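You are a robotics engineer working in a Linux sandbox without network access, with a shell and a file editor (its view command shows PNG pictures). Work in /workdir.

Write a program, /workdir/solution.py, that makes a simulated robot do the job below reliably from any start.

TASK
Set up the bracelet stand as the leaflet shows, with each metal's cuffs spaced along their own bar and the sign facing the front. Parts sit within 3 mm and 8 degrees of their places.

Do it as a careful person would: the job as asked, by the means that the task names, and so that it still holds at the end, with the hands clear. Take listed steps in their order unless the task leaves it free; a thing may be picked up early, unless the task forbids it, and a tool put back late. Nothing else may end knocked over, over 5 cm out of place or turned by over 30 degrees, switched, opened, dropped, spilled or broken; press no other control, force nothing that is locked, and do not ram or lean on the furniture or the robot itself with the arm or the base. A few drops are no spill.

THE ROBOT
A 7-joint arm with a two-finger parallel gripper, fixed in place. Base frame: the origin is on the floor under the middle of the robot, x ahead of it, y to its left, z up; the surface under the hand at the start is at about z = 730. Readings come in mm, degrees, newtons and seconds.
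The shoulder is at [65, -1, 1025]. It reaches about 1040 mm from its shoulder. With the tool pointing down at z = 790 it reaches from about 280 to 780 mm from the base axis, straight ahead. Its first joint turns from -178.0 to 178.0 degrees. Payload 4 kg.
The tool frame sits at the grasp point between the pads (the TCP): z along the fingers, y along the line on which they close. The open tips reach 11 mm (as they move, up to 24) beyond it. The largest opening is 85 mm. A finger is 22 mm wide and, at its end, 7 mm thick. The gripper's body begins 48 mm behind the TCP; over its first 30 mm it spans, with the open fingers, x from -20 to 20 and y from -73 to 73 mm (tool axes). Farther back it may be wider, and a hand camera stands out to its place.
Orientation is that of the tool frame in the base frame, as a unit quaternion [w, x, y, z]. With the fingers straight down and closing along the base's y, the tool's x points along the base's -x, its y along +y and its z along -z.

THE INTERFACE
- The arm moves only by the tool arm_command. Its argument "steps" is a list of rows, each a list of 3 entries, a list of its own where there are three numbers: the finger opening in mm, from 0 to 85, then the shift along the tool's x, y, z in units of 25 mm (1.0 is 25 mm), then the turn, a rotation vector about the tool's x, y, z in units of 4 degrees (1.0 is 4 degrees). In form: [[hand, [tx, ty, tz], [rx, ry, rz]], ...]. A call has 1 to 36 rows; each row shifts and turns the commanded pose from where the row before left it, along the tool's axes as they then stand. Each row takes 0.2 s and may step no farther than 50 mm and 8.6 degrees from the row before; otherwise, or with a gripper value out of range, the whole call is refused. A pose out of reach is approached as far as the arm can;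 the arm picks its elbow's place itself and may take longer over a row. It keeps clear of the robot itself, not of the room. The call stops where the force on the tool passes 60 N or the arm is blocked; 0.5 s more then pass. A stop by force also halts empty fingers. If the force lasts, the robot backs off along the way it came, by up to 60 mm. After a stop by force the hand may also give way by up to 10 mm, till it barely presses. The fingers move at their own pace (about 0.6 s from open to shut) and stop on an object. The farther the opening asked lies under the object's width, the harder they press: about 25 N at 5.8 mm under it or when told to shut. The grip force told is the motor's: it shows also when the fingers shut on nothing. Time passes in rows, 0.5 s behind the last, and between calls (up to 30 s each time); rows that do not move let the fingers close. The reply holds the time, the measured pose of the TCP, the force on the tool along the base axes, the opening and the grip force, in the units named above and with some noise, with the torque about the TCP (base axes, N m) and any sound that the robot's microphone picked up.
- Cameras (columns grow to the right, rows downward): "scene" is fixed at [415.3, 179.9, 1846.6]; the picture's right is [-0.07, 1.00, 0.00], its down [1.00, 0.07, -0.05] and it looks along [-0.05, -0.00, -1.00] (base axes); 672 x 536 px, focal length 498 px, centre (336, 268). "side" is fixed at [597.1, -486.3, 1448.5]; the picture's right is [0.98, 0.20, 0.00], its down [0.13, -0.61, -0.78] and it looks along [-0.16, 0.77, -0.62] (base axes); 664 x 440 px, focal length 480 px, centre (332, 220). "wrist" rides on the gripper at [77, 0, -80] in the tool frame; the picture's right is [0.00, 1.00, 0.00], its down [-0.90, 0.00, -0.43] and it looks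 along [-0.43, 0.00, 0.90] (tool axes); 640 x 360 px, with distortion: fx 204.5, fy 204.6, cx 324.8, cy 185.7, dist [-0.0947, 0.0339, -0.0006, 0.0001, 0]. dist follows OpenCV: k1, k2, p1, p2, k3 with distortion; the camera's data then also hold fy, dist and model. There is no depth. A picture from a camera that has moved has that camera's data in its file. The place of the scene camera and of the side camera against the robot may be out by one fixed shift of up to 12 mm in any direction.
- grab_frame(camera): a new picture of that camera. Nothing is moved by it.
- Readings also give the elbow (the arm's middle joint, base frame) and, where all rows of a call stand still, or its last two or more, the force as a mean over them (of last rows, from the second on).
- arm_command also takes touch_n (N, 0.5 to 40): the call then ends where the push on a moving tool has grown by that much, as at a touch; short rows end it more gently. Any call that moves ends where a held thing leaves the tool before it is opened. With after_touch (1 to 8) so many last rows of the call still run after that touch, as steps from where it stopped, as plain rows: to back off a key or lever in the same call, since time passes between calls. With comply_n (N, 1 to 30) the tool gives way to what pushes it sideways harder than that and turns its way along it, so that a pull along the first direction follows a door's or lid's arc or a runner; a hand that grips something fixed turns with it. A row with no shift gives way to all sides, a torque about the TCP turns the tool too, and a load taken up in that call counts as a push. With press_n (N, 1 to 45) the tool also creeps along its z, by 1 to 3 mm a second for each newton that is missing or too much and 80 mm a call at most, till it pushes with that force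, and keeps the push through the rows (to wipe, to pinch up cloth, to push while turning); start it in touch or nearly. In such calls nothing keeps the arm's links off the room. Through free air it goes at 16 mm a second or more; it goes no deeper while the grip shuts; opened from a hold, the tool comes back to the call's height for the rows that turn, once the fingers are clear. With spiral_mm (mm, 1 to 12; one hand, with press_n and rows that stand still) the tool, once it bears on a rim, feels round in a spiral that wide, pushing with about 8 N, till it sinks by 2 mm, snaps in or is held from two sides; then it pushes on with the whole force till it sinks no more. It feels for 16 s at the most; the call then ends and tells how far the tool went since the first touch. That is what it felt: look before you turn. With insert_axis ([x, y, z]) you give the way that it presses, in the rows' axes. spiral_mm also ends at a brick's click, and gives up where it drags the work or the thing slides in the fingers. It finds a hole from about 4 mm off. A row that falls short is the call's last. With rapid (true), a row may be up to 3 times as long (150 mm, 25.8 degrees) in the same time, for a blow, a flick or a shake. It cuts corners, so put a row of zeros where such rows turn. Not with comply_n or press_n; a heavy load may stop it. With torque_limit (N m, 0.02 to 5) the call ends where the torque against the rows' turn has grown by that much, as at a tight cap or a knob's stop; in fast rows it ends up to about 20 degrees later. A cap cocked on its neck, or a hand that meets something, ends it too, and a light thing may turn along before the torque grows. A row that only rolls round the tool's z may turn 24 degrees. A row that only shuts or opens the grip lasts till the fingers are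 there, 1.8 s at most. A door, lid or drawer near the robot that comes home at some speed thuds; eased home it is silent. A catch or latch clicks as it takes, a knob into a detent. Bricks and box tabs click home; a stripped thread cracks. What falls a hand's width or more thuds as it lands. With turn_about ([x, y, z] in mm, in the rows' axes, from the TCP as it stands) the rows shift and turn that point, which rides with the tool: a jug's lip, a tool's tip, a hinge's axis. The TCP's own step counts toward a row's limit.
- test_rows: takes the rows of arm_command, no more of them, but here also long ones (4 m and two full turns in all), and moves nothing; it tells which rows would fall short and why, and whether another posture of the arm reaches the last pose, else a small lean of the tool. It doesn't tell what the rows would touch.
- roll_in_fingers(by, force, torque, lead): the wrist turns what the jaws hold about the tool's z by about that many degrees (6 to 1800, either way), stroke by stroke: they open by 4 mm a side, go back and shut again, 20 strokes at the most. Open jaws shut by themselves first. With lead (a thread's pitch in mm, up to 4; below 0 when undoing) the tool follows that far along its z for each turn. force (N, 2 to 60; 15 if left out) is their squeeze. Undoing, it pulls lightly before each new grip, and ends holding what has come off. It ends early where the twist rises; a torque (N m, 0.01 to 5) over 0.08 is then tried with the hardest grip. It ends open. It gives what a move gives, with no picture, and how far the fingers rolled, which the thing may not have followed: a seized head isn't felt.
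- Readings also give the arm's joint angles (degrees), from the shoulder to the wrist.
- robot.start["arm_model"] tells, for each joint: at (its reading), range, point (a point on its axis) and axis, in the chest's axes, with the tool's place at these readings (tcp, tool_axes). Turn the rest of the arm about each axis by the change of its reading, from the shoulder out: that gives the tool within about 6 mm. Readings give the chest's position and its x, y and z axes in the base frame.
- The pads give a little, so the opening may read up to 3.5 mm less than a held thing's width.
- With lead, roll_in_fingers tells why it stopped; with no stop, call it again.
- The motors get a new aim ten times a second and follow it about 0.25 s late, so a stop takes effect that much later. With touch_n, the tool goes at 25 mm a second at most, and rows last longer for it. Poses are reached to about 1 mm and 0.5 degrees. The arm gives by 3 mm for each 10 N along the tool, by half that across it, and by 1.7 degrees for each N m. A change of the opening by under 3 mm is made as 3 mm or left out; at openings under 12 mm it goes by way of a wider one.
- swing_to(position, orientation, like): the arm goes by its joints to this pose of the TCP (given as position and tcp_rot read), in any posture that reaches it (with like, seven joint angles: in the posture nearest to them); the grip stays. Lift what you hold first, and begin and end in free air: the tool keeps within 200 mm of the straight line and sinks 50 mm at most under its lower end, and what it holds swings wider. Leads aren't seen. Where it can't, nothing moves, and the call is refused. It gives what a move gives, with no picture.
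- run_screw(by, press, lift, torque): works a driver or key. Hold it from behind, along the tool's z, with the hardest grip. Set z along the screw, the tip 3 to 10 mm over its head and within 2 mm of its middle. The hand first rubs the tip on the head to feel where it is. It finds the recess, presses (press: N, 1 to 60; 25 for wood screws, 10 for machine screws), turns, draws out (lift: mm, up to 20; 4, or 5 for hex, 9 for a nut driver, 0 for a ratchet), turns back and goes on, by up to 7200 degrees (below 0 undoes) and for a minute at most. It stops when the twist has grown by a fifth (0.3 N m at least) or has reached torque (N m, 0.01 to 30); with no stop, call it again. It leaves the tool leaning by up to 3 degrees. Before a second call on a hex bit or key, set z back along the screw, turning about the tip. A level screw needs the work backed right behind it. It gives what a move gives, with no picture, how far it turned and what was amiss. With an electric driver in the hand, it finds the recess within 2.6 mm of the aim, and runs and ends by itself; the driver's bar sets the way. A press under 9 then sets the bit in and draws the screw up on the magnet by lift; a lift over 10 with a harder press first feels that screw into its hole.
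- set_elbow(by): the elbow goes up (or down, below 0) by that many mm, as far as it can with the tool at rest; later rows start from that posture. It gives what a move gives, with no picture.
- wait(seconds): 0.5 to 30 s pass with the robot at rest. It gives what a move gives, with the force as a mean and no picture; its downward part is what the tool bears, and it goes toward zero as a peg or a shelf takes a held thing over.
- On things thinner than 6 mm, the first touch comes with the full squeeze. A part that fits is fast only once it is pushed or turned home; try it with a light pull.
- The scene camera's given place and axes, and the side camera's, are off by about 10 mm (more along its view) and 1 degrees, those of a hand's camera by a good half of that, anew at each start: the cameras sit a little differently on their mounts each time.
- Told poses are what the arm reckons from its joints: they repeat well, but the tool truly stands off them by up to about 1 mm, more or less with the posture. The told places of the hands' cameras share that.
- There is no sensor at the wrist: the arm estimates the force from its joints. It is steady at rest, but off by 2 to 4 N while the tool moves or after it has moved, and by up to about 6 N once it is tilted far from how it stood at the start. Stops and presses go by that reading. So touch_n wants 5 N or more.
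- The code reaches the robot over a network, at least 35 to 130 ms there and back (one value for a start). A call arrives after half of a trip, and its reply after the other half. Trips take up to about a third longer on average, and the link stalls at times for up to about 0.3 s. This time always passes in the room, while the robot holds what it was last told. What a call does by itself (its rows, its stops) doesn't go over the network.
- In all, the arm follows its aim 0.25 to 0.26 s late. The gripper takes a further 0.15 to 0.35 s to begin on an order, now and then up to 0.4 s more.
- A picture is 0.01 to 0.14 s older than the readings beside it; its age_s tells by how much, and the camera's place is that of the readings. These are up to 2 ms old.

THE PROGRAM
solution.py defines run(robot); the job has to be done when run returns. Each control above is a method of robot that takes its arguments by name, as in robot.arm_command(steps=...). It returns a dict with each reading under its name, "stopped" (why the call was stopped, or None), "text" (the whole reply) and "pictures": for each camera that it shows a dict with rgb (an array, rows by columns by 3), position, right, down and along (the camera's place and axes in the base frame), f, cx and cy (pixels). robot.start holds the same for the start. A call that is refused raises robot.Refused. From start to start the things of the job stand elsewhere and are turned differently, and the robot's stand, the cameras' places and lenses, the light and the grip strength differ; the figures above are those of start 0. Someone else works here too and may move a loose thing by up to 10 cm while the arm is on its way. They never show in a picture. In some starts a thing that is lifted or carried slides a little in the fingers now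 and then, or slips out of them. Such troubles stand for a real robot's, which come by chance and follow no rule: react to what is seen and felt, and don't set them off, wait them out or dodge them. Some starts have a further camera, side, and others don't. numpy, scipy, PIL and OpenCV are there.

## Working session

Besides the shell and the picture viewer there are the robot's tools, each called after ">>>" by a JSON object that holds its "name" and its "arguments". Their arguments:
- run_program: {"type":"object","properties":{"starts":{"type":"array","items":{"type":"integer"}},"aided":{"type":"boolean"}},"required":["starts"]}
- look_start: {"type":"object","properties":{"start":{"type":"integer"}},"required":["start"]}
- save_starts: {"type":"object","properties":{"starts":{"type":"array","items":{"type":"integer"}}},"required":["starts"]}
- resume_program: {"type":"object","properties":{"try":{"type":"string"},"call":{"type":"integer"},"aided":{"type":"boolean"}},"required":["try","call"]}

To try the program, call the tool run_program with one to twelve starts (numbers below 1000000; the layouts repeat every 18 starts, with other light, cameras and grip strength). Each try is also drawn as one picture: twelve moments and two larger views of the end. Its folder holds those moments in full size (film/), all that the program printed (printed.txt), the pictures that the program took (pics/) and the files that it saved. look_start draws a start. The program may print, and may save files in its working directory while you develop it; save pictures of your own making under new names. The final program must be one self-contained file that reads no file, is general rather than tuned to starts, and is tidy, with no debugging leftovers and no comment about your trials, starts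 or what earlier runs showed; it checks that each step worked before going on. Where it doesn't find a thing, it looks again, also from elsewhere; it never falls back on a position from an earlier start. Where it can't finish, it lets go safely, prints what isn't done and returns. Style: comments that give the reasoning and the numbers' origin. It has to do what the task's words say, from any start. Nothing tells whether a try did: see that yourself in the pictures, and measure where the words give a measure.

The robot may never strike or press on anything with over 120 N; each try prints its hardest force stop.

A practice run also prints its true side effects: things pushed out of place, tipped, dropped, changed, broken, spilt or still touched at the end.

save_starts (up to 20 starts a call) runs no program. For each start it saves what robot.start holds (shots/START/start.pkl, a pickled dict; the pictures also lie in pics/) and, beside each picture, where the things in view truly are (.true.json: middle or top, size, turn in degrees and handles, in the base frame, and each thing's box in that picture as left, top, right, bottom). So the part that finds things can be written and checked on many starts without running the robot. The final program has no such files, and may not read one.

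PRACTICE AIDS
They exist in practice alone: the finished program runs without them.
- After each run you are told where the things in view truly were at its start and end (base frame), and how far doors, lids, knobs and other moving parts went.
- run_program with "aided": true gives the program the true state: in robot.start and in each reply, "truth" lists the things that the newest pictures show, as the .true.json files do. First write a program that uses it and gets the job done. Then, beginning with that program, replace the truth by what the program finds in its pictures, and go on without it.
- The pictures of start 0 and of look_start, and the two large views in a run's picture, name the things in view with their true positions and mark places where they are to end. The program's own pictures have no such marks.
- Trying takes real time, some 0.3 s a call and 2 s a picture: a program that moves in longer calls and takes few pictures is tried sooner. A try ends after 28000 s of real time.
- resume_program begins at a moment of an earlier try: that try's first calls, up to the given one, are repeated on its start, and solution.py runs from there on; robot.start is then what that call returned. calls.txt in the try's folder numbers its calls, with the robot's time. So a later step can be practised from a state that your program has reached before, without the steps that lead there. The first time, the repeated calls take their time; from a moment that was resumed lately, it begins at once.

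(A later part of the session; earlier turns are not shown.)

```bash
cd /workdir && wc -l src/*.py && cat src/a_geometry.py src/b_kit.py
```

```text
   254 src/a_geometry.py
   186 src/b_kit.py
   300 src/c_vision.py
   126 src/d_arm.py
   227 src/e_bench.py
   284 src/f_parts.py
   407 src/g_survey.py
   244 src/h_plan.py
   368 src/i_job.py
  2396 total
"""Sets up the bracelet stand in the order of its leaflet.

Everything is planned in the stand's frame: the origin lies on top of the base board, midway
between its two long slots; u runs to the right (to the cuff racks), v to the back (to the
leaflet), z up. Lengths are in mm, angles in degrees, poses are 4 x 4 matrices.

The sizes of the kit were measured by triangulation in hand-camera pictures; the places of the
parts on the finished stand are read off the leaflet. Where the kit lies, how the hand camera sits
on its mount and where each part is are found anew, by fitting these shapes to edges in pictures.
"""
import collections
import functools
import itertools

import cv2
import numpy as np
from scipy.spatial.transform import Rotation


class Trouble(Exception):
    """A step did not go as it should; the text says what was seen or felt."""


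class Stuck(Exception):
    """The job cannot go on."""


# ---------------------------------------------------------------- poses

X, Y, Z = np.eye(3)


def pose(position=(0, 0, 0), rotation=np.eye(3)):
    T = np.eye(4)
    T[:3, :3], T[:3, 3] = rotation, position
    return T


def shift(x, y, z):
    return pose((x, y, z))


def up(height):
    return shift(0, 0, height)


def turn(axis, degrees):
    return pose(rotation=cv2.Rodrigues(np.radians(degrees) * np.asarray(axis, float))[0])


def inverse(T):
    return pose(-T[:3, :3].T @ T[:3, 3], T[:3, :3].T)


def apply(T, points):
    return np.asarray(points, float) @ T[:3, :3].T + T[:3, 3]


def from_twist(twist):
    """The pose for three shifts and a rotation vector in degrees."""
    return shift(*twist[:3]) @ turn(twist[3:], 1)


def to_twist(T):
    return np.r_[T[:3, 3], np.degrees(Rotation.from_matrix(T[:3, :3]).as_rotvec())]


def apart(A, B):
    """Distance and angle between two poses."""
    twist = to_twist(inverse(A) @ B)
    return np.linalg.norm(twist[:3]), np.linalg.norm(twist[3:])


def between(A, B, share):
    return A @ from_twist(share * to_twist(inverse(A) @ B))


def along_path(path, spacing):
    """Poses all along a path, at most about spacing mm apart."""
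    return [between(a, b, share) for a, b in zip(path, path[1:])
            for share in np.linspace(0, 1, 2 + int(apart(a, b)[0] / spacing))[1:]]


def rest_of(path, T):
    """The poses of a path that are still ahead of T, which lies on it."""
    detours = [apart(a, T)[0] + apart(T, b)[0] - apart(a, b)[0] for a, b in zip(path, path[1:])]
    return path[np.argmin(detours) + 1:]


def unit(vectors):
    return vectors / (np.linalg.norm(vectors, axis=-1, keepdims=True) + 1e-9)


def heading(degrees, elevation=0):
    a, e = np.radians([degrees, elevation])
    return np.array([np.cos(a) * np.cos(e), np.sin(a) * np.cos(e), np.sin(e)])


def lean_of(direction):
    """The angle between a unit vector and the vertical."""
    return np.degrees(np.arccos(np.clip(direction[2], -1, 1)))


def levelled(T, axis):
    """The two turns about that axis of T that make its y level."""
    level = np.cross(T[2, :3], axis)
    angle = np.degrees(np.arctan2(np.cross(Y, level) @ axis, level[1]))
    return [turn(axis, angle), turn(axis, angle + 180)]


def hand_down(yaw, tilt=0):
    """Fingers down with the camera's side towards yaw; tilt swings the tips to that side."""
    return turn(Z, yaw) @ turn(X, 180) @ turn(Y, tilt)


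# ---------------------------------------------------------------- shapes

class Solid:
    """A box, or a cylinder about its z; serves to tell what is hidden and what is in the way."""

    def __init__(self, T, half, is_round=False):
        self.T, self.half, self.is_round = T, np.asarray(half, float), is_round
        self.radius = np.linalg.norm(self.half)
        extent = np.abs(T[:3, :3]) @ self.half
        self.bounds = np.array([T[:3, 3] - extent, T[:3, 3] + extent])

    def moved(self, T):
        return Solid(T @ self.T, self.half, self.is_round)

    def local(self, points):
        return (points - self.T[:3, 3]) @ self.T[:3, :3]

    def distance(self, points):
        p = np.abs(self.local(points))
        if self.is_round:
            out = np.c_[np.hypot(p[:, 0], p[:, 1]), p[:, 2]] - self.half[1:]
        else:
            out = p - self.half
        return np.linalg.norm(np.maximum(out, 0), axis=1) + np.minimum(out.max(axis=1), 0)

    def hides(self, points, eye, grow):
        """Which of the points this solid, grown by so many mm, hides from the eye."""
        half = np.maximum(self.half + grow, 0.2)
        p = self.local(points)
        ray = self.local(eye) - p + 1e-9
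        a, b = (-half - p) / ray, (half - p) / ray
        enter, leave = np.minimum(a, b).max(axis=1), np.maximum(a, b).min(axis=1)
        if self.is_round:
            square = (ray[:, :2] ** 2).sum(axis=1)
            middle = -(p[:, :2] * ray[:, :2]).sum(axis=1) / square
            spread = middle ** 2 - ((p[:, :2] ** 2).sum(axis=1) - half[0] ** 2) / square
            spread = np.sqrt(np.maximum(spread, 0))
            enter, leave = np.maximum(enter, middle - spread), np.minimum(leave, middle + spread)
        return (enter < leave) & (leave > 0) & (enter < 1)

    def skin(self, spacing):
        """Points all over the surface."""
        counts = np.ceil(2 * self.half / spacing).astype(int) + 1 + self.is_round
        grid = np.stack(np.meshgrid(*[np.linspace(-1, 1, n) for n in counts]), -1).reshape(-1, 3)
        grid = grid[np.abs(grid).max(axis=1) > 0.999]
        if self.is_round:
            grid[:, :2] = unit(grid[:, :2]) * np.abs(grid[:, :2]).max(axis=1, keepdims=True)
        return apply(self.T, grid * self.half)


def box(centre, size):
    return Solid(pose(centre), np.divide(size, 2))


def cylinder(centre, radius, length, along_x=False):
    return Solid(pose(centre) @ turn(Y, 90 * along_x), (radius, radius, length / 2), True)


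def link(a, b, thickness, width):
    """A box between two points (y, z), so wide along x."""
    dy, dz = np.subtract(b, a)
    T = shift(0, *np.add(a, b) / 2) @ turn(X, np.degrees(np.arctan2(dz, dy)))
    return Solid(T, (width / 2, np.hypot(dy, dz) / 2, thickness / 2))


def edge(a, b, normal_1, normal_2, crease, polarity=0, spacing=2.5):
    """Rows of: point, direction, the two faces' normals, whether it shows as a crease, polarity."""
    a, b = np.asarray(a, float), np.asarray(b, float)
    length = np.linalg.norm(b - a)
    count = max(1, int(length / spacing))
    points = a + np.outer((np.arange(count) + 0.5) / count, b - a)
    rest = np.r_[(b - a) / length, normal_1, normal_2, crease, polarity]
    return np.c_[points, np.tile(rest, (count, 1))]


def prism_edges(outline, width, creases=True, spacing=2.5):
    """Edges of an anticlockwise outline in (y, z) that is drawn out along x."""
    corners = np.c_[np.zeros(len(outline)), outline]
    following = np.roll(corners, -1, axis=0)
    normals = unit(np.cross(following - corners, X))
    half, rows = X * width / 2, []
    for a, b, normal, before in zip(corners, following, normals, np.roll(normals, 1, axis=0)):
        rows += [edge(a + s * half, b + s * half, normal, s * X, creases, 0, spacing)
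                 for s in (-1, 1)]
        rows.append(edge(a - half, a + half, normal, before, creases and normal @ before < 0.8,
                         0, spacing))
    return np.vstack(rows)


def moved_edges(T, rows):
    turned = [rows[:, k:k + 3] @ T[:3, :3].T for k in (3, 6, 9)]
    return np.hstack([apply(T, rows[:, :3]), *turned, rows[:, 12:]])


def box_edges(centre, size, spacing=2.5):
    outline = np.array([(-1, -1), (1, -1), (1, 1), (-1, 1)]) * np.divide(size[1:], 2)
    return moved_edges(pose(centre), prism_edges(outline, size[0], spacing=spacing))


def lathe_edges(profile, spacing=2.5, facets=28):
    """Edges of a profile of (radius, z), given anticlockwise, that is spun about z."""
    corners = np.array([(r, 0, z) for r, z in profile], float)
    normals = unit(np.cross(Y, np.diff(corners, axis=0)))
    back, on = (turn(Z, s * 180 / facets)[:3, :3] for s in (-1, 1))
    rows = []
    for k, normal in enumerate(normals):
        if abs(normal[0]) > 0.1:
            rows.append(edge(corners[k], corners[k + 1], back @ normal, on @ normal, False, 0,
                             spacing))
        if k and corners[k, 0] > 0:
            rows.append(edge(corners[k] - Y / 2, corners[k] + Y / 2, normal, normals[k - 1],
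                             normal @ normals[k - 1] < 0.5))
    rows = np.vstack(rows)
    return np.vstack([moved_edges(turn(Z, 360 * k / facets), rows) for k in range(facets)])


def flat_edges(centre, size, polarity, spacing):
    """A level rectangle that is redder (+1) or less red (-1) inside than around it."""
    c = [np.add(centre, (a * size[0] / 2, b * size[1] / 2, 0))
         for a, b in ((-1, -1), (1, -1), (1, 1), (-1, 1))]
    return np.vstack([edge(c[k - 1], c[k], Z, Z, True, polarity, spacing) for k in range(4)])


class Shape:
    def __init__(self, edges, solids, twins=(np.eye(4),)):
        """twins are the turns that leave the shape as it looks."""
        self.edges, self.solids, self.twins = np.vstack(edges), solids, twins
        self.skin = np.vstack([s.skin(max(6, s.radius / 12)) for s in solids])
        self.middle = (self.skin.min(axis=0) + self.skin.max(axis=0)) / 2
        self.radius = np.linalg.norm(self.skin - self.middle, axis=1).max()

    def outline(self, eye):
        """The edge rows that face the eye as outlines or as clear creases."""
        rows = self.edges
        ray = unit(eye - rows[:, :3])
        a, b = (ray * rows[:, 6:9]).sum(axis=1), (ray * rows[:, 9:12]).sum(axis=1)
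        shown = (a * b < 0) | ((rows[:, 12] > 0) & (np.minimum(a, b) > 0.25))
        end_on = np.abs((ray * rows[:, 3:6]).sum(axis=1)) > 0.96
        return rows[shown & ~end_on]
# ---------------------------------------------------------------- the kit

MAT_Z, TABLE_Z = -18, -27
TABLE_HEIGHT = 730                                   # in the robot's frame, as the task gives it
TABLE = ((0, 215, TABLE_Z), (1134, 780))             # middle of the top, size
MAT = ((35, 30, MAT_Z), (860, 320))
BOARD = ((35, -10, 0), (320, 210))
SLOT_U, SLOT_SIZE = 100, (10, 121)
SIGN_V, SIGN_SLOT_SIZE = -103.7, (141.4, 7)
HOLE, HOLE_SIZE = (160, -40), (14.8, 14.8)
TAB_DEPTH, PEG_DEPTH, SIGN_DEPTH = 13.5, 13, 12
NOTCHES = ((-62, 55), (0, 85), (62, 115))            # v and z of their floors, front to back
BAR_RADIUS, BAR_END = 12, 12
CUFF_RADIUS, CUFF_WALL, CUFF_WIDTH = 29, 1.8, 13
CUFF_GAP = 64                                        # degrees of its round that are open, at the bottom
CUFF_DROP = CUFF_RADIUS - CUFF_WALL - BAR_RADIUS     # from a bar's axis to the middle of a cuff on it
CUFF_PLACES = (-55, 0, 55)                           # along the bar, from the view "from above"
CUFF_METALS = ("copper", "brass", "aluminium")       # front to back, as the leaflet shows
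FLANGE_TOP, RING_HEIGHT = 10.5, 8.4
RACK_V, RACK_U, RAIL_TOP = (-70, 30, 130), (246, 424), 44
RACK_PLACES = (287, 335, 383)
SIDE_HOLDERS = ((-329, 70), (-377, 70))
BAR_PLACES = ((-167, 60), (-222, 60), (-277, 60))
SIGN_HOLDER, HOLDER_TOP = (-237, -102), -8
HALF_TURN = (np.eye(4), turn(Z, 180))


def side_shape():
    outline = [(-85, 0), (-60, 0), (-60, -TAB_DEPTH), (60, -TAB_DEPTH), (60, 0), (85, 0)]
    solids = [box((0, 0, -TAB_DEPTH / 2), (9, 120, TAB_DEPTH))]
    for (v, floor), (front, back) in zip(NOTCHES[::-1], ((31, 85), (-31, 31), (-85, -31))):
        top = floor + 15
        outline += [(back, top), (v + 9, top), (v + 6.5, top - 2.5), (v + 6.5, floor),
                    (v - 6.5, floor), (v - 6.5, top - 2.5), (v - 9, top), (front, top)]
        solids += [link((front, floor / 2), (back, floor / 2), floor, 9),
                   link((front, floor + 7.5), (v - 8, floor + 7.5), 15, 9),
                   link((v + 8, floor + 7.5), (back, floor + 7.5), 15, 9)]
    return Shape([prism_edges(outline, 9)], solids)


def bar_shape():
    velvet = lathe_edges([(0, -94), (BAR_RADIUS, -94), (BAR_RADIUS, 94), (0, 94)], 5)
    ends = [((s * 103, 0, 0), (18, BAR_END, BAR_END)) for s in (-1, 1)]
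    return Shape([moved_edges(turn(Y, 90), velvet)] + [box_edges(*end, 2) for end in ends],
                 [cylinder((0, 0, 0), BAR_RADIUS, 188, True)] + [box(*end) for end in ends],
                 [half @ turn(X, roll) for half in HALF_TURN for roll in (0, 90, 180, 270)])


def cuff_shape():
    def arc(radius, count):
        angles = np.radians(np.linspace(-90 + CUFF_GAP / 2, 270 - CUFF_GAP / 2, count))
        return radius * np.c_[np.cos(angles), np.sin(angles)]

    outline = np.vstack([arc(CUFF_RADIUS, 45), arc(CUFF_RADIUS - CUFF_WALL, 45)[::-1]])
    middle = arc(CUFF_RADIUS - CUFF_WALL / 2, 15)
    solids = [link(a, b, 1.2, CUFF_WIDTH) for a, b in zip(middle, middle[1:])]
    return Shape([prism_edges(outline, CUFF_WIDTH, creases=False)], solids, HALF_TURN)


def post_shape():
    profile = [(0, 0), (14.6, 0), (14.6, FLANGE_TOP), (8.3, FLANGE_TOP), (8.3, 40), (2, 62), (0, 62)]
    return Shape([lathe_edges(profile), PEG.edges],
                 [*PEG.solids, cylinder((0, 0, 5), 14.6, 10), cylinder((0, 0, 25), 8.3, 30),
                  cylinder((0, 0, 45), 5.4, 10), cylinder((0, 0, 56), 2, 12)],
                 [turn(Z, angle) for angle in (0, 90, 180, 270)])


def ring_shape():
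    low, high = -RING_HEIGHT / 2, RING_HEIGHT / 2
    edges = lathe_edges([(9, low), (11, low), (11, high), (9, high), (9, low), (11, low)])
    corners = [10 * heading(angle)[:2] for angle in range(0, 361, 45)]
    walls = [link(a, b, 1.2, RING_HEIGHT).moved(turn(Y, 90)) for a, b in zip(corners, corners[1:])]
    return Shape([edges], walls, (np.eye(4), turn(X, 180)))


def fixture_shape():
    """What is fixed: mat, board, racks and holders."""
    edges = [flat_edges(*MAT, -1, 10), flat_edges(*BOARD, 1, 5),
             flat_edges((0, SIGN_V, 0), SIGN_SLOT_SIZE, -1, 3),
             flat_edges((*HOLE, 0), HOLE_SIZE, -1, 2)]
    edges += [flat_edges((s * SLOT_U, 0, 0), SLOT_SIZE, -1, 3) for s in (-1, 1)]
    solids = [box(np.subtract(top, (0, 0, depth / 2)), (*size, depth))
              for (top, size), depth in ((MAT, 9), (BOARD, 18))]
    for v in RACK_V:
        solids += [box((u, v, 15), (8, 20, 66)) for u in RACK_U]
        solids.append(box((335, v, RAIL_TOP - 4), (170, 8, 8)))
        edges += [flat_edges((u, v, 48), (8, 20), 1, 3) for u in RACK_U]
        edges.append(flat_edges((335, v, RAIL_TOP), (170, 8), 1, 5))
    solids += [box((*place, -13), (21, 133, 10)) for place in SIDE_HOLDERS]
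    solids += [box((*SIGN_HOLDER, -13), (153, 18, 10)), box((35, 152, -12), (26, 26, 12))]
    solids += [cylinder((u, 152, -16), 7.4, 4) for u in (110, 175)]
    solids.append(box((-350, -119.5, MAT_Z - 0.5), (70, 15, 1)))     # the mat's label
    edges.append(flat_edges((35, 152, -6), (25.6, 25.6), 1, 3))
    return Shape(edges, solids)


def box_shape(centre, size, spacing, twins=HALF_TURN):
    return Shape([box_edges(centre, size, spacing)], [box(centre, size)], twins)


PEG = box_shape((0, 0, -PEG_DEPTH / 2), (13.8, 13.8, PEG_DEPTH), 1.2)
SIDE, BAR, CUFF, POST, RING = side_shape(), bar_shape(), cuff_shape(), post_shape(), ring_shape()
SIGN = box_shape((0, 0, 21), (140, 6, 42), 2.5)
FIXTURES = fixture_shape()

# The leaflet is an A3 card that leans back by 30 degrees on a prop; its origin is mid its foot.
LEAFLET = Shape([moved_edges(turn(X, 60), flat_edges((0, 148, 0), (420, 297), 0, 10))],
                [box((0, 148, -3), (420, 297, 6)).moved(turn(X, 60)), box((0, 95, 15), (420, 150, 30)),
                 box((0, 2, 2), (420, 12, 4))])

# Only to be kept clear of: the table, the wall at its left end, the bulk of the cloth.
WALL = box((-570, 200, 300), (40, 900, 700))
SURROUNDINGS = [box(TABLE[0] - 20 * Z, (*TABLE[1], 40)), WALL, box((430, 330, TABLE_Z + 12), (190, 90, 24))]


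def over(area, u, v, margin=0):
    (middle_u, middle_v, _), (length, width) = area
    return (abs(u - middle_u) < length / 2 + margin) & (abs(v - middle_v) < width / 2 + margin)


def ground(u, v, margin=0):
    return np.where(over(BOARD, u, v, margin), 0, np.where(over(MAT, u, v, margin), MAT_Z, TABLE_Z))


# ---------------------------------------------------------------- the hand

def tip_reach(opening):
    """How far the tips stand beyond the TCP: they swing on links of 57 mm."""
    return np.sqrt(57.15 ** 2 - (opening / 2 - 5) ** 2) - 33


@functools.lru_cache(maxsize=None)
def hand_solids(opening):
    """Fingers and palm in the tool frame, as measured in side views of the hand."""
    pad, tip = opening / 2, tip_reach(opening)
    solids = [box((0, 0, -80), (42, 84, 40)), box((0, 0, -54), (30, 44, 12))]
    for s in (-1, 1):
        inner, outer = (s * (pad + 8), tip - 44), (s * (pad + 25.5), tip - 51)
        crank = (s * 60, -65 - 24 * (opening / 85) ** 1.2)
        solids += [box((0, s * (pad + 3.75), tip - 18.75), (22, 7.5, 37.5)),
                   box((0, s * (pad + 10.5), tip - 23), (15, 7, 35)),
                   link(inner, outer, 12, 28), link(outer, crank, 13, 32),
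                   link((s * 13, -77), inner, 12, 39), cylinder((0, *inner), 6, 30, True),
                   cylinder((0, *outer), 6.3, 29, True), cylinder((0, *crank), 7, 32, True)]
    return solids


# Behind the palm: wrist, hand camera on its stalk, and two housings, all with some mm to spare.
WRIST = [cylinder((0, 0, -165), 42, 130), cylinder((0, 0, -295), 55, 130),
         box((83, 0, -98), (46, 40, 44)), box((52, 0, -120), (36, 24, 30)),
         box((58, 0, -158), (50, 104, 42)), box((-45, 0, -104), (32, 36, 42))]


@functools.lru_cache(maxsize=None)
def hand_skin(opening, spacing):
    return np.vstack([s.skin(spacing) for s in hand_solids(opening)]
                     + [s.skin(max(spacing, 12)) for s in WRIST])


def within(columns, bounds, margin=0):
    """Which of the points, given as columns, lie between the bounds."""
    return ((columns > bounds[0, :, None] - margin) & (columns < bounds[1, :, None] + margin)).all(axis=0)


def depth_in(points, solids):
    """How deep each point lies in any of the solids."""
    depths, columns = np.zeros(len(points)), points.T.copy()
    for solid in solids:
        near = within(columns, solid.bounds)
        if near.any():
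            depths[near] = np.maximum(depths[near], -solid.distance(points[near]))
    return depths


def clearance(points, solids, enough=20):
    """The least distance between the points and the solids, up to enough."""
    columns, bounds = points.T.copy(), np.reshape([solid.bounds for solid in solids], (-1, 2, 3))
    gaps = np.maximum(bounds[:, 0] - columns.max(axis=1), columns.min(axis=1) - bounds[:, 1]).max(axis=1)
    least = enough
    for k in np.argsort(gaps):
        if gaps[k] > max(least, 0):
            break
        near = within(columns, bounds[k], max(least, 0))
        if near.any():
            least = min(least, solids[k].distance(points[near]).min())
    return least
```

View /workdir/runs/047_start168/film.png

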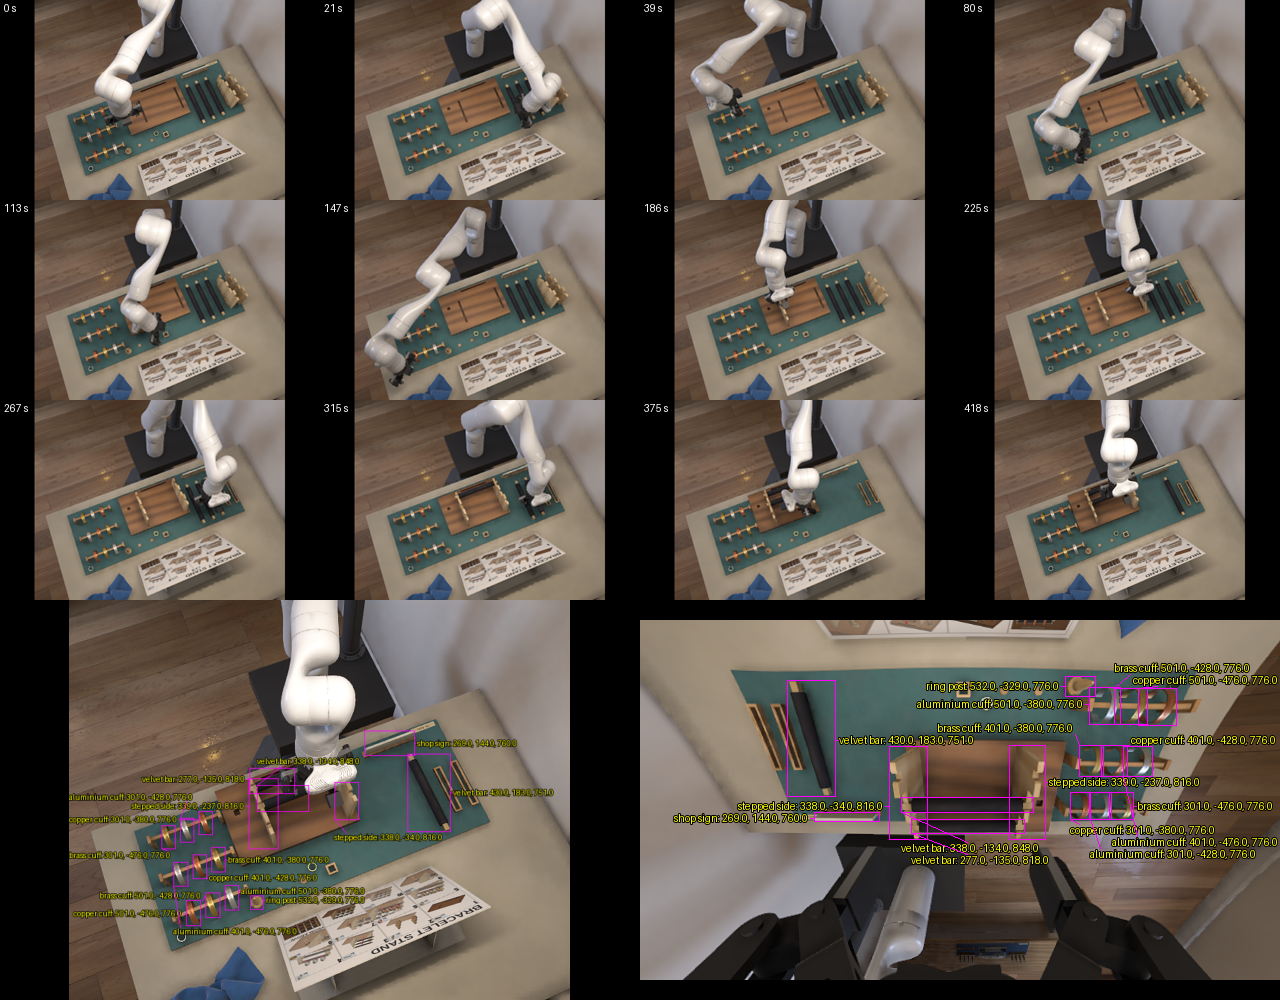

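```bash
cd /workdir && cat src/c_vision.py src/d_arm.py
```

```text
# ---------------------------------------------------------------- vision

def told_pose(picture):
    axes = np.column_stack([picture["right"], picture["down"], picture["along"]])
    return pose(picture["position"], Rotation.from_matrix(axes).as_matrix())


def sample(image, pixels):
    """The image at pixels, an array (..., 2) of any shape."""
    flat = np.clip(pixels.reshape(-1, 2), -9, 9999).astype(np.float32)
    grid = np.resize(flat, (len(flat) // 1024 + 1, 1024, 2))
    values = cv2.remap(image, grid, None, cv2.INTER_LINEAR, borderMode=cv2.BORDER_REPLICATE)
    return values.reshape(-1, *image.shape[2:])[:len(flat)].reshape(pixels.shape[:-1] + image.shape[2:])


class View:
    """A picture with its camera's pose, and the fingers that stood in front of it."""

    def __init__(self, picture, camera, fingers=()):
        self.picture, self.camera, self.fingers = picture, camera, fingers
        self.image = cv2.GaussianBlur(picture["rgb"].astype(np.float32), (0, 0), 0.7)

    @property
    def eye(self):
        return self.camera[:3, 3]

    def project(self, points):
        """Pixels of the points, and whether they lie in the picture."""
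        c = self.picture
        local = (points - self.eye) @ self.camera[:3, :3]
        depth = np.maximum(local[..., 2], 1e-3)
        x, y = local[..., 0] / depth, local[..., 1] / depth
        k1, k2, p1, p2, k3 = c.get("dist", np.zeros(5))
        r = x * x + y * y
        scale = 1 + r * (k1 + r * (k2 + r * k3))
        column = c["cx"] + c["f"] * (x * scale + 2 * p1 * x * y + p2 * (r + 2 * x * x))
        row = c["cy"] + c.get("fy", c["f"]) * (y * scale + 2 * p2 * x * y + p1 * (r + 2 * y * y))
        rows, columns = self.image.shape[:2]
        inside = (depth > 15) & (r < 3) & (column > 4) & (column < columns - 5)
        return np.stack([column, row], -1), inside & (row > 4) & (row < rows - 5)

    def unhidden(self, points, solids, grow=-0.5):
        """Which points are in plain sight. Solids shrink a little so as not to hide their own edges."""
        free = self.project(points)[1]
        rays = unit(points - self.eye)
        for group, by in ((self.fingers, grow + 1.5), (solids, grow)):
            for solid in group:
                middle = solid.T[:3, 3] - self.eye
                aside = middle @ middle - np.maximum(rays @ middle, 0) ** 2
                test = free & (aside < (solid.radius + 2 * max(by, 0)) ** 2)
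                if test.any():
                    free[test] = ~solid.hides(points[test], self.eye, by)
        return free

    def outline(self, shape, T):
        return moved_edges(T, shape.outline(apply(inverse(T), self.eye)))

    def across(self, rows):
        """Pixels of edge rows, and the directions along and across the edges in the picture."""
        pixels = self.project(rows[:, :3])[0]
        along = unit(self.project(rows[:, :3] + 0.2 * rows[:, 3:6])[0] - pixels)
        return pixels, along, along[:, ::-1] * (1, -1)

    def match(self, rows, reach):
        """Seeks the colour step within reach pixels across each edge point.

        Returns whether one was found, how many pixels off it lies, and by how many pixels the
        point moves towards it for a mm along u, v and z.
        """
        pixels, along, normal = self.across(rows)
        steps = np.arange(-reach - 1, reach + 1.01, 0.25)
        line = pixels[:, None] + steps[:, None] * normal[:, None]
        profile = sum(sample(self.image, line + k * along[:, None]) for k in (-1, 0, 1)) / 3
        slope, steps = profile[:, 4:] - profile[:, :-4], steps[2:-2]
        strength = np.linalg.norm(slope, axis=2) * (rows[:, 13:] * slope[..., 0] >= 0)
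        inner = strength[:, 2:-2]
        peaks = inner * (inner >= strength[:, 1:-3]) * (inner >= strength[:, 3:-1])
        best = (peaks * np.exp(-0.5 * (steps[2:-2] / reach) ** 2)).argmax(axis=1)
        each = np.arange(len(rows))
        a, b, c = (strength[each, best + k] for k in (0, 2, 4))
        offset = steps[best + 2] + 0.5 * np.clip(0.5 * (a - c) / np.minimum(a - 2 * b + c, -1e-6), -1, 1)
        gain = np.stack([((self.project(rows[:, :3] + 0.1 * axis)[0] - pixels) * normal).sum(axis=1)
                         for axis in (X, Y, Z)], axis=1) / 0.1
        return peaks[each, best] > 5, offset, gain   # grain alone makes steps of up to about 4

    def explain(self, solids, plain=()):
        """Works out the edges that are left on the table when all that is known is blanked out:
        the solids as a whole, and of plain things, which others may lie on, only the outlines.

        Each pixel of field holds the edge's direction as cos and sin of twice its angle, scaled
        down where the edge is faint, and whether the pixel counts.
        """
        c, (height, width) = self.picture, self.image.shape[:2]
        lens = np.array([[c["f"], 0, c["cx"]], [0, c.get("fy", c["f"]), c["cy"]], [0, 0, 1]])
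        grid = np.dstack(np.meshgrid(np.arange(0.5, width, 2), np.arange(0.5, height, 2)))
        rays = cv2.undistortPoints(grid.reshape(-1, 1, 2), lens, c.get("dist"))[:, 0]
        rays = np.c_[rays, np.ones(len(rays))] @ self.camera[:3, :3].T
        ends = self.eye + rays * (self.eye[2] - TABLE_Z) / np.maximum(-rays[:, 2:], 0.05)
        rim = over(TABLE, ends[:, 0], ends[:, 1], 5) & ~over(TABLE, ends[:, 0], ends[:, 1], -3)
        counts = self.unhidden(ends, solids, 1.5) & ~rim
        counts = cv2.resize(counts.reshape(grid.shape[:2]).astype(np.uint8), (width, height),
                            interpolation=cv2.INTER_NEAREST)
        counts = cv2.erode(counts, np.ones((3, 3)))
        r, g, b = np.moveaxis(self.image + 4, 2, 0)
        cloth = cv2.morphologyEx(np.uint8((b > 1.15 * g) & (b > 1.4 * r)), cv2.MORPH_CLOSE, np.ones((9, 9)))
        counts[cv2.dilate(cv2.erode(cloth, np.ones((3, 3))), np.ones((9, 9))) > 0] = 0
        for rows, half in [(FIXTURES.edges, 5)] + [(self.outline(t.shape, t.T), 2.5) for t in plain]:
            rows = rows[self.project(rows[:, :3])[1]]
            lines = [self.project(rows[:, :3] + by * rows[:, 3:6])[0] for by in (-half, half)]
            cv2.polylines(counts, list(np.stack(lines, 1).round().astype(np.int32)), False, 0, 3)
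        fine, coarse = ([cv2.Sobel(image, cv2.CV_32F, *order, scale=1 / 8) for order in ((1, 0), (0, 1))]
                        for image in (self.image, cv2.GaussianBlur(self.image, (0, 0), 2.5)))
        energy, soft = (np.square(slopes).sum(axis=(0, 3)) for slopes in (fine, coarse))
        sharp = np.clip(1.6 * (1 - np.sqrt(soft / (energy + 1e-3))), 0, 1)   # shadows have soft edges
        dx, dy = fine
        field = np.dstack([(dx * dx - dy * dy).sum(axis=2), 2 * (dx * dy).sum(axis=2)])
        field *= (sharp / (energy + 40))[..., None]
        self.field = np.dstack([field * counts[..., None], counts])

    def agreement(self, rows):
        """For each edge point, how well it agrees with the field and whether it counts."""
        pixels, _, normal = self.across(rows)
        doubled = np.c_[normal[:, 0] ** 2 - normal[:, 1] ** 2, 2 * normal[:, 0] * normal[:, 1]]
        field = sample(self.field, pixels)
        return np.c_[(field[:, :2] * doubled).sum(axis=1), field[:, 2]]

    def evidence(self, points, field):
        """Which points the field shows, and for those the six numbers that, multiplied with
        products(d, d), give the agreement of an edge that runs along d through the point."""
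        pixels, shown = self.project(points)
        field = sample(field, pixels[shown])
        shown[shown] = field[:, 2] > 0.3
        field = field[field[:, 2] > 0.3]
        ray = unit(points[shown] - self.eye)
        x = unit(np.cross(self.camera[:3, 1], ray))
        y = np.cross(ray, x)
        form = field[:, :1] * (products(y, y) - products(x, x)) - 2 * field[:, 1:2] * products(x, y)
        return shown, form


def products(a, b):
    """The six entries of the symmetric product of vectors, scaled so that dot products hold."""
    i, j = [0, 1, 2, 0, 0, 1], [0, 1, 2, 1, 2, 2]
    return (a[:, i] * b[:, j] + a[:, j] * b[:, i]) / np.sqrt([4, 4, 4, 2, 2, 2])


def twist_gain(points, gain, T):
    """Pixels per mm and per degree, for shifts along and turns about the axes of T."""
    lever = np.cross(points - T[:3, 3], gain)
    return np.c_[gain @ T[:3, :3], np.radians(lever @ T[:3, :3])]


def robust_step(gains, offsets, sigma, so_far, reach):
    """The step that best explains the offsets; sigma is how far each unknown may be from zero.

    Stray matches are weighted down. Errors along one edge are much alike, so a point counts as if
    it were good to one pixel only.
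    """
    prior = 1 / np.square(sigma)
    step = np.zeros(len(prior))
    for scale in np.geomspace(reach, max(0.4, reach / 5), 6):
        weighted = gains.T / (1 + ((offsets - gains @ step) / scale) ** 2)
        step = np.linalg.solve(weighted @ gains + np.diag(prior), weighted @ offsets - prior * so_far)
    return step


def fit(shape, T, views, solids, sigma, axes=np.eye(4), reaches=None):
    """Moves the shape from T onto the edges in the views.

    sigma tells how far it may be off along and about axes (given in the shape's frame). Returns the
    pose, the share of its visible edge points that lie on edges, and their number.
    """
    start = T @ axes
    if reaches is None:                              # pixels: close up, a mm makes about two
        reaches = [reach for reach in (6, 4, 2.5, 1.5) if reach <= 4 * max(sigma[:3])]
    for reach in (*reaches, None):
        in_the_way = solids + [s.moved(T) for s in shape.solids]
        gains, offsets, seen = [np.zeros((0, 6))], [np.zeros(0)], 0
        for view in views:
            rows = view.outline(shape, T)
            rows = rows[view.unhidden(rows[:, :3], in_the_way)]
            if len(rows):
                found, offset, gain = view.match(rows, reach or 2.5)
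                gains.append(twist_gain(rows[found, :3], gain[found], T @ axes))
                offsets.append(offset[found])
                seen += len(rows)
        gains, offsets = np.vstack(gains), np.concatenate(offsets)
        if reach:
            step = robust_step(gains, offsets, sigma, to_twist(inverse(start) @ T @ axes), reach)
            T = T @ axes @ from_twist(step) @ inverse(axes)
    return T, np.sum(np.abs(offsets) < 1) / max(seen, 1), seen


def likeness(shape, T, views, solids):
    """How well the leftover edges in the views show the shape at T; 1 at best."""
    in_the_way = solids + [s.moved(T) for s in shape.solids]
    sums = np.array([0.0, 50])                       # keeps scraps of an outline from winning
    for view in views:
        rows = view.outline(shape, T)
        rows = rows[view.unhidden(rows[:, :3], in_the_way)]
        if len(rows):
            sums += view.agreement(rows).sum(axis=0)
    return sums[0] / sums[1]


def nearest(views, point, count):
    showing = [view for view in views if view.unhidden(point[None], [])[0]]
    return sorted(showing, key=lambda view: np.linalg.norm(view.eye - point))[:count]


def orientations(axis, leans, step, spins, stances):
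    """Turns that point the axis all round, step degrees apart, at each of the leans.

    A thing that lies about flat may have any of the spins; a steeper one rests in one of its stances.
    """
    turns = []
    for lean in leans:
        count = max(1, round(360 * np.sin(np.radians(lean)) / step))
        turns += [turn(Z, 360 * k / count) @ turn(Y, lean) @ turn(Z, spin) @ turn(np.cross(axis, Z), 90)
                  for k in range(count) for spin in (stances if 20 < lean < 160 else spins)]
    return turns


def scan(shape, turns, views, solids, low, high, spacing, keep, fineness=1):
    """The poses, with the shape's middle between low and high, that the leftover edges vote for.

    The edges of all views are gathered in a grid over the table, once for each of 32 directions.
    They meet in the same cells only where they truly are, so sliding the turned shape through the
    grid finds it at any height. Cells deep in the solids vote against it.
    """
    directions = np.array([heading(137.5 * k, np.degrees(np.arcsin((k + 0.5) / 32))) for k in range(32)])
    turned = []
    for R in turns:                                  # 120 of the edge points that show from above
        rows = np.vstack([shape.outline(300 * heading(a, 62) @ R[:3, :3]) for a in range(0, 360, 72)])
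        rows = rows[np.linspace(0, len(rows) - 1, 120).astype(int)]
        turned.append(moved_edges(R @ pose(-shape.middle), rows))
    cells = np.round([edges[:, :3] / spacing for edges in turned]).astype(int)
    first = cells.min(axis=(0, 1))
    size = np.ceil(np.subtract(high, low) / spacing).astype(int) + 1
    whole = size + cells.max(axis=(0, 1)) - first
    blurs = [0.25 * spacing * view.picture["f"] / np.linalg.norm(view.eye - np.clip(view.eye, low, high))
             for view in views]                      # in pixels, so that no edge falls between cells
    fields = [cv2.GaussianBlur(view.field, (0, 0), blur) for view, blur in zip(views, blurs)]
    grid = np.full((len(directions), *whole[::-1]), -50, np.int16)
    lowest_layer = first + np.indices((1, *whole[1::-1])).reshape(3, -1).T[:, ::-1]
    for layer in range(whole[2]):
        points = low + spacing * (lowest_layer + layer * Z)
        if points[0, 2] > TABLE_Z - spacing:
            forms, counts = np.zeros((len(points), 6)), np.ones((len(points), 1))
            for view, field in zip(views, fields):
                shown, form = view.evidence(points, field)
                forms[shown] += form
                counts[shown] += 1
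            votes = 100 * products(directions, directions) @ (forms / counts).T
            votes[:, depth_in(points, solids) > 4.5] = -50
            grid[:, layer] = votes.reshape(-1, *whole[1::-1])
    size = size[::-1]
    best, which = np.full(size, -30000, np.int16), np.zeros(size, int)
    for k, (edges, corners) in enumerate(zip(turned, (cells - first)[..., ::-1])):
        votes = np.zeros(size, np.int16)
        for direction, corner in zip(np.abs(edges[:, 3:6] @ directions.T).argmax(axis=1), corners):
            votes += grid[(direction, *map(slice, corner, corner + size))]
        which[votes > best] = k
        best = np.maximum(best, votes)
    chosen, around = [], int(max(10, shape.radius / 8) / spacing / fineness)
    for _ in range(keep):
        cell = np.unravel_index(best.argmax(), size)
        chosen.append(pose(low + spacing * np.array(cell[::-1])) @ turns[which[cell]] @ pose(-shape.middle))
        best[tuple(slice(max(c - around, 0), c + around + 1) for c in cell)] = -30000
    return chosen


def find_mat(pictures):
    """The stand's frame to some mm, from the green mat as seen in the pictures, or None."""
    size = 4.0                                       # mm a pixel of the plan view
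    x, y = np.meshgrid(*[np.arange(-1200, 1200, size)] * 2)
    plan = np.dstack([x, y, np.full_like(x, TABLE_HEIGHT + MAT_Z - TABLE_Z)])
    green = np.zeros(x.shape, np.float32)
    for picture in pictures:
        view = View(picture, told_pose(picture))
        pixels, inside = view.project(plan)
        r, g, b = np.moveaxis(sample(view.image, pixels) + 4, 2, 0)
        green += inside & (g > 1.14 * r) & (b > 0.72 * g) & (b < 1.3 * g)
    green = np.minimum(green, 1)
    a, b = np.meshgrid(*[np.arange(-135, 136) * size] * 2)

    def best_at(yaw):
        c, s = heading(yaw)[:2]
        u, v = a * c + b * s, b * c - a * s
        bare = over(MAT, u, v) & ~over(BOARD, u, v)
        pattern = np.where(bare, 1, -1.0 * over(MAT, u, v, 25)).astype(np.float32) / np.float32(bare.sum())
        _, score, _, (column, row) = cv2.minMaxLoc(cv2.matchTemplate(green, pattern, cv2.TM_CCORR))
        return score, yaw, x[row + 135, column + 135], y[row + 135, column + 135]

    rough = max(best_at(yaw) for yaw in range(0, 360, 4))[1]
    score, yaw, x0, y0 = max(best_at(rough + d) for d in np.arange(-3, 3.1, 0.5))
    # Parts and the arm cover some of the mat, so well under all of it shows green.
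    return shift(x0, y0, TABLE_HEIGHT - TABLE_Z) @ turn(Z, yaw) if score > 0.3 else None


# ---------------------------------------------------------------- the arm

class Arm:
    """Kinematics and motion, in the robot's frame."""

    def __init__(self, robot):
        self.robot, self.reading = robot, robot.start
        model = robot.start["arm_model"]
        chest = pose(robot.start["chest position"], np.transpose(robot.start["chest axes"]))
        self.zero, self.limits = np.array(model["at"]), np.array(model["range"])
        self.points = apply(chest, model["point"])
        self.axes = unit(np.array(model["axis"]) @ chest[:3, :3].T)
        axes = Rotation.from_matrix(np.transpose(model["tool_axes"])).as_matrix()
        self.tool_at_zero = chest @ pose(model["tcp"], axes)
        self.wrist_length = np.linalg.norm(self.points[5] - self.tool_at_zero[:3, 3])
        self.tool = pose(robot.start["position"], self.tool_at_zero[:3, :3])
        self.opening = 85

    @property
    def width(self):
        return self.reading["gripper_width"]

    def note(self, reading):
        w, x, y, z = reading["tcp_rot"]
        self.reading = reading
        self.tool = pose(reading["position"], Rotation.from_quat([x, y, z, w]).as_matrix())

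    def forward(self, joints):
        """The tool's pose at these joint angles, and a point and the direction of each axis."""
        T, points, axes = np.eye(4), [], []
        for point, axis, angle in zip(self.points, self.axes, joints - self.zero):
            points.append(apply(T, point))
            axes.append(T[:3, :3] @ axis)
            R = turn(axis, angle)[:3, :3]
            T = T @ pose(point - R @ point, R)
        return T @ self.tool_at_zero, np.array(points), np.array(axes)

    def solve(self, T):
        """Joint angles for T with the elbow up (third joint at zero), limits aside; or None."""
        wrist = apply(T, (0, 0, -self.wrist_length)) - self.points[0]
        swing = np.degrees(np.arctan2(wrist[1], wrist[0]))
        yaw = np.degrees(np.arctan2(T[1, 1], T[0, 1])) + 90
        joints, free = np.array([swing, 30, 0, 90, 0, 60, yaw - swing]), [0, 1, 3, 4, 5, 6]
        for _ in range(25):
            now, points, axes = self.forward(joints)
            spin = cv2.Rodrigues(T[:3, :3] @ now[:3, :3].T)[0].ravel()
            error = np.r_[T[:3, 3] - now[:3, 3], 300 * spin]
            if np.linalg.norm(error) < 0.05:
                return (joints + 180) % 360 - 180
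            J = np.vstack([np.cross(axes, now[:3, 3] - points).T, 300 * axes.T])[:, free]
            step = np.degrees(np.linalg.solve(J.T @ J + 50 * np.eye(6), J.T @ error))
            joints[free] += step * min(1, 25 / np.abs(step).max())
        return None

    def posture(self, T, spare=1):
        """Joint angles for T, if it is reached with that share of the usual room to the limits."""
        joints = self.solve(T)
        if joints is None:
            return None
        low, high = (self.limits + spare * np.outer([10, 10, 0, 0, 60, 6, 15], (1, -1))).T
        # Elbow and wrist stay bent: through a straight wrist the arm flips into another posture.
        low[3], low[5] = 22, 4 + spare * max(6, 0.2 * abs(joints[4]) - 2)
        high[3] -= 10 * max(spare - 1, 0)            # some places near the base need the elbow's full bend
        return joints if np.all((low <= joints) & (joints <= high)) else None

    def is_plain(self):
        joints = self.reading["joint angles"]
        return abs(joints[2]) < 45 and joints[5] > 0

    def azimuth(self):
        return np.degrees(np.arctan2(self.tool[1, 3], self.tool[0, 3]))

    def face(self, azimuth):
        """Takes up a plain posture high over the table: elbow up, camera away from the base."""
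        for radius, height, tilt in itertools.product((470, 530), (330, 390), (0, 15)):
            T = turn(Z, azimuth) @ shift(radius, 0, TABLE_HEIGHT + height) @ hand_down(0, tilt)
            x, y, z, w = Rotation.from_matrix(T[:3, :3]).as_quat().tolist()
            try:
                self.note(self.robot.swing_to(position=T[:3, 3].tolist(), orientation=[w, x, y, z],
                                              like=self.solve(T).tolist()))
            except self.robot.Refused:
                continue
            return not self.reading["stopped"]
        return False

    def send(self, poses, **options):
        """One row for each pose. Returns why the arm stopped on the way, or None.

        Rows start from the measured pose, which makes up for the friction that has left the tool
        some tenths of a mm beside its last aim.
        """
        for first in range(0, len(poses), 36):
            path = ([self.tool] + poses)[first:first + 37]
            twists = [to_twist(inverse(a) @ b) for a, b in zip(path, path[1:])]
            rows = [[self.opening, (t[:3] / 25).tolist(), (t[3:] / 4).tolist()] for t in twists]
            self.note(self.robot.arm_command(steps=rows, **options))
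            if self.reading["stopped"]:
                break
        return self.reading["stopped"]

    def follow(self, path, step, **options):
        """Goes through the poses of path by up to step mm a row, starting and ending gently."""
        path = [self.tool] + list(path)
        rows_needed = [max(d / step, a / min(7, step / 4), 1e-6)
                       for d, a in (apart(a, b) for a, b in zip(path, path[1:]))]
        marks = np.r_[0, np.cumsum(rows_needed)]
        ramp = 3 if step > 12 else 1
        count = next(n for n in itertools.count(1)
                     if sum(min(k + 1, n - k, ramp) for k in range(n)) >= marks[-1] * ramp)
        speeds = np.array([min(k + 1, count - k, ramp) for k in range(count)], float)
        poses = []
        for mark in np.cumsum(speeds) / speeds.sum() * marks[-1]:
            k = min(np.searchsorted(marks, mark), len(path) - 1) - 1
            poses.append(between(path[k], path[k + 1], (mark - marks[k]) / rows_needed[k]))
        return self.send(poses, **options)

    def raise_elbow(self):
        """Rows that turn the wrist let the elbow drift aside; the plans count on it being up."""
        if abs(self.reading["joint angles"][2]) > 25:
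            self.note(self.robot.set_elbow(by=60))

    def set_fingers(self, opening):
        self.opening = float(opening)
        return self.send([self.tool])
```

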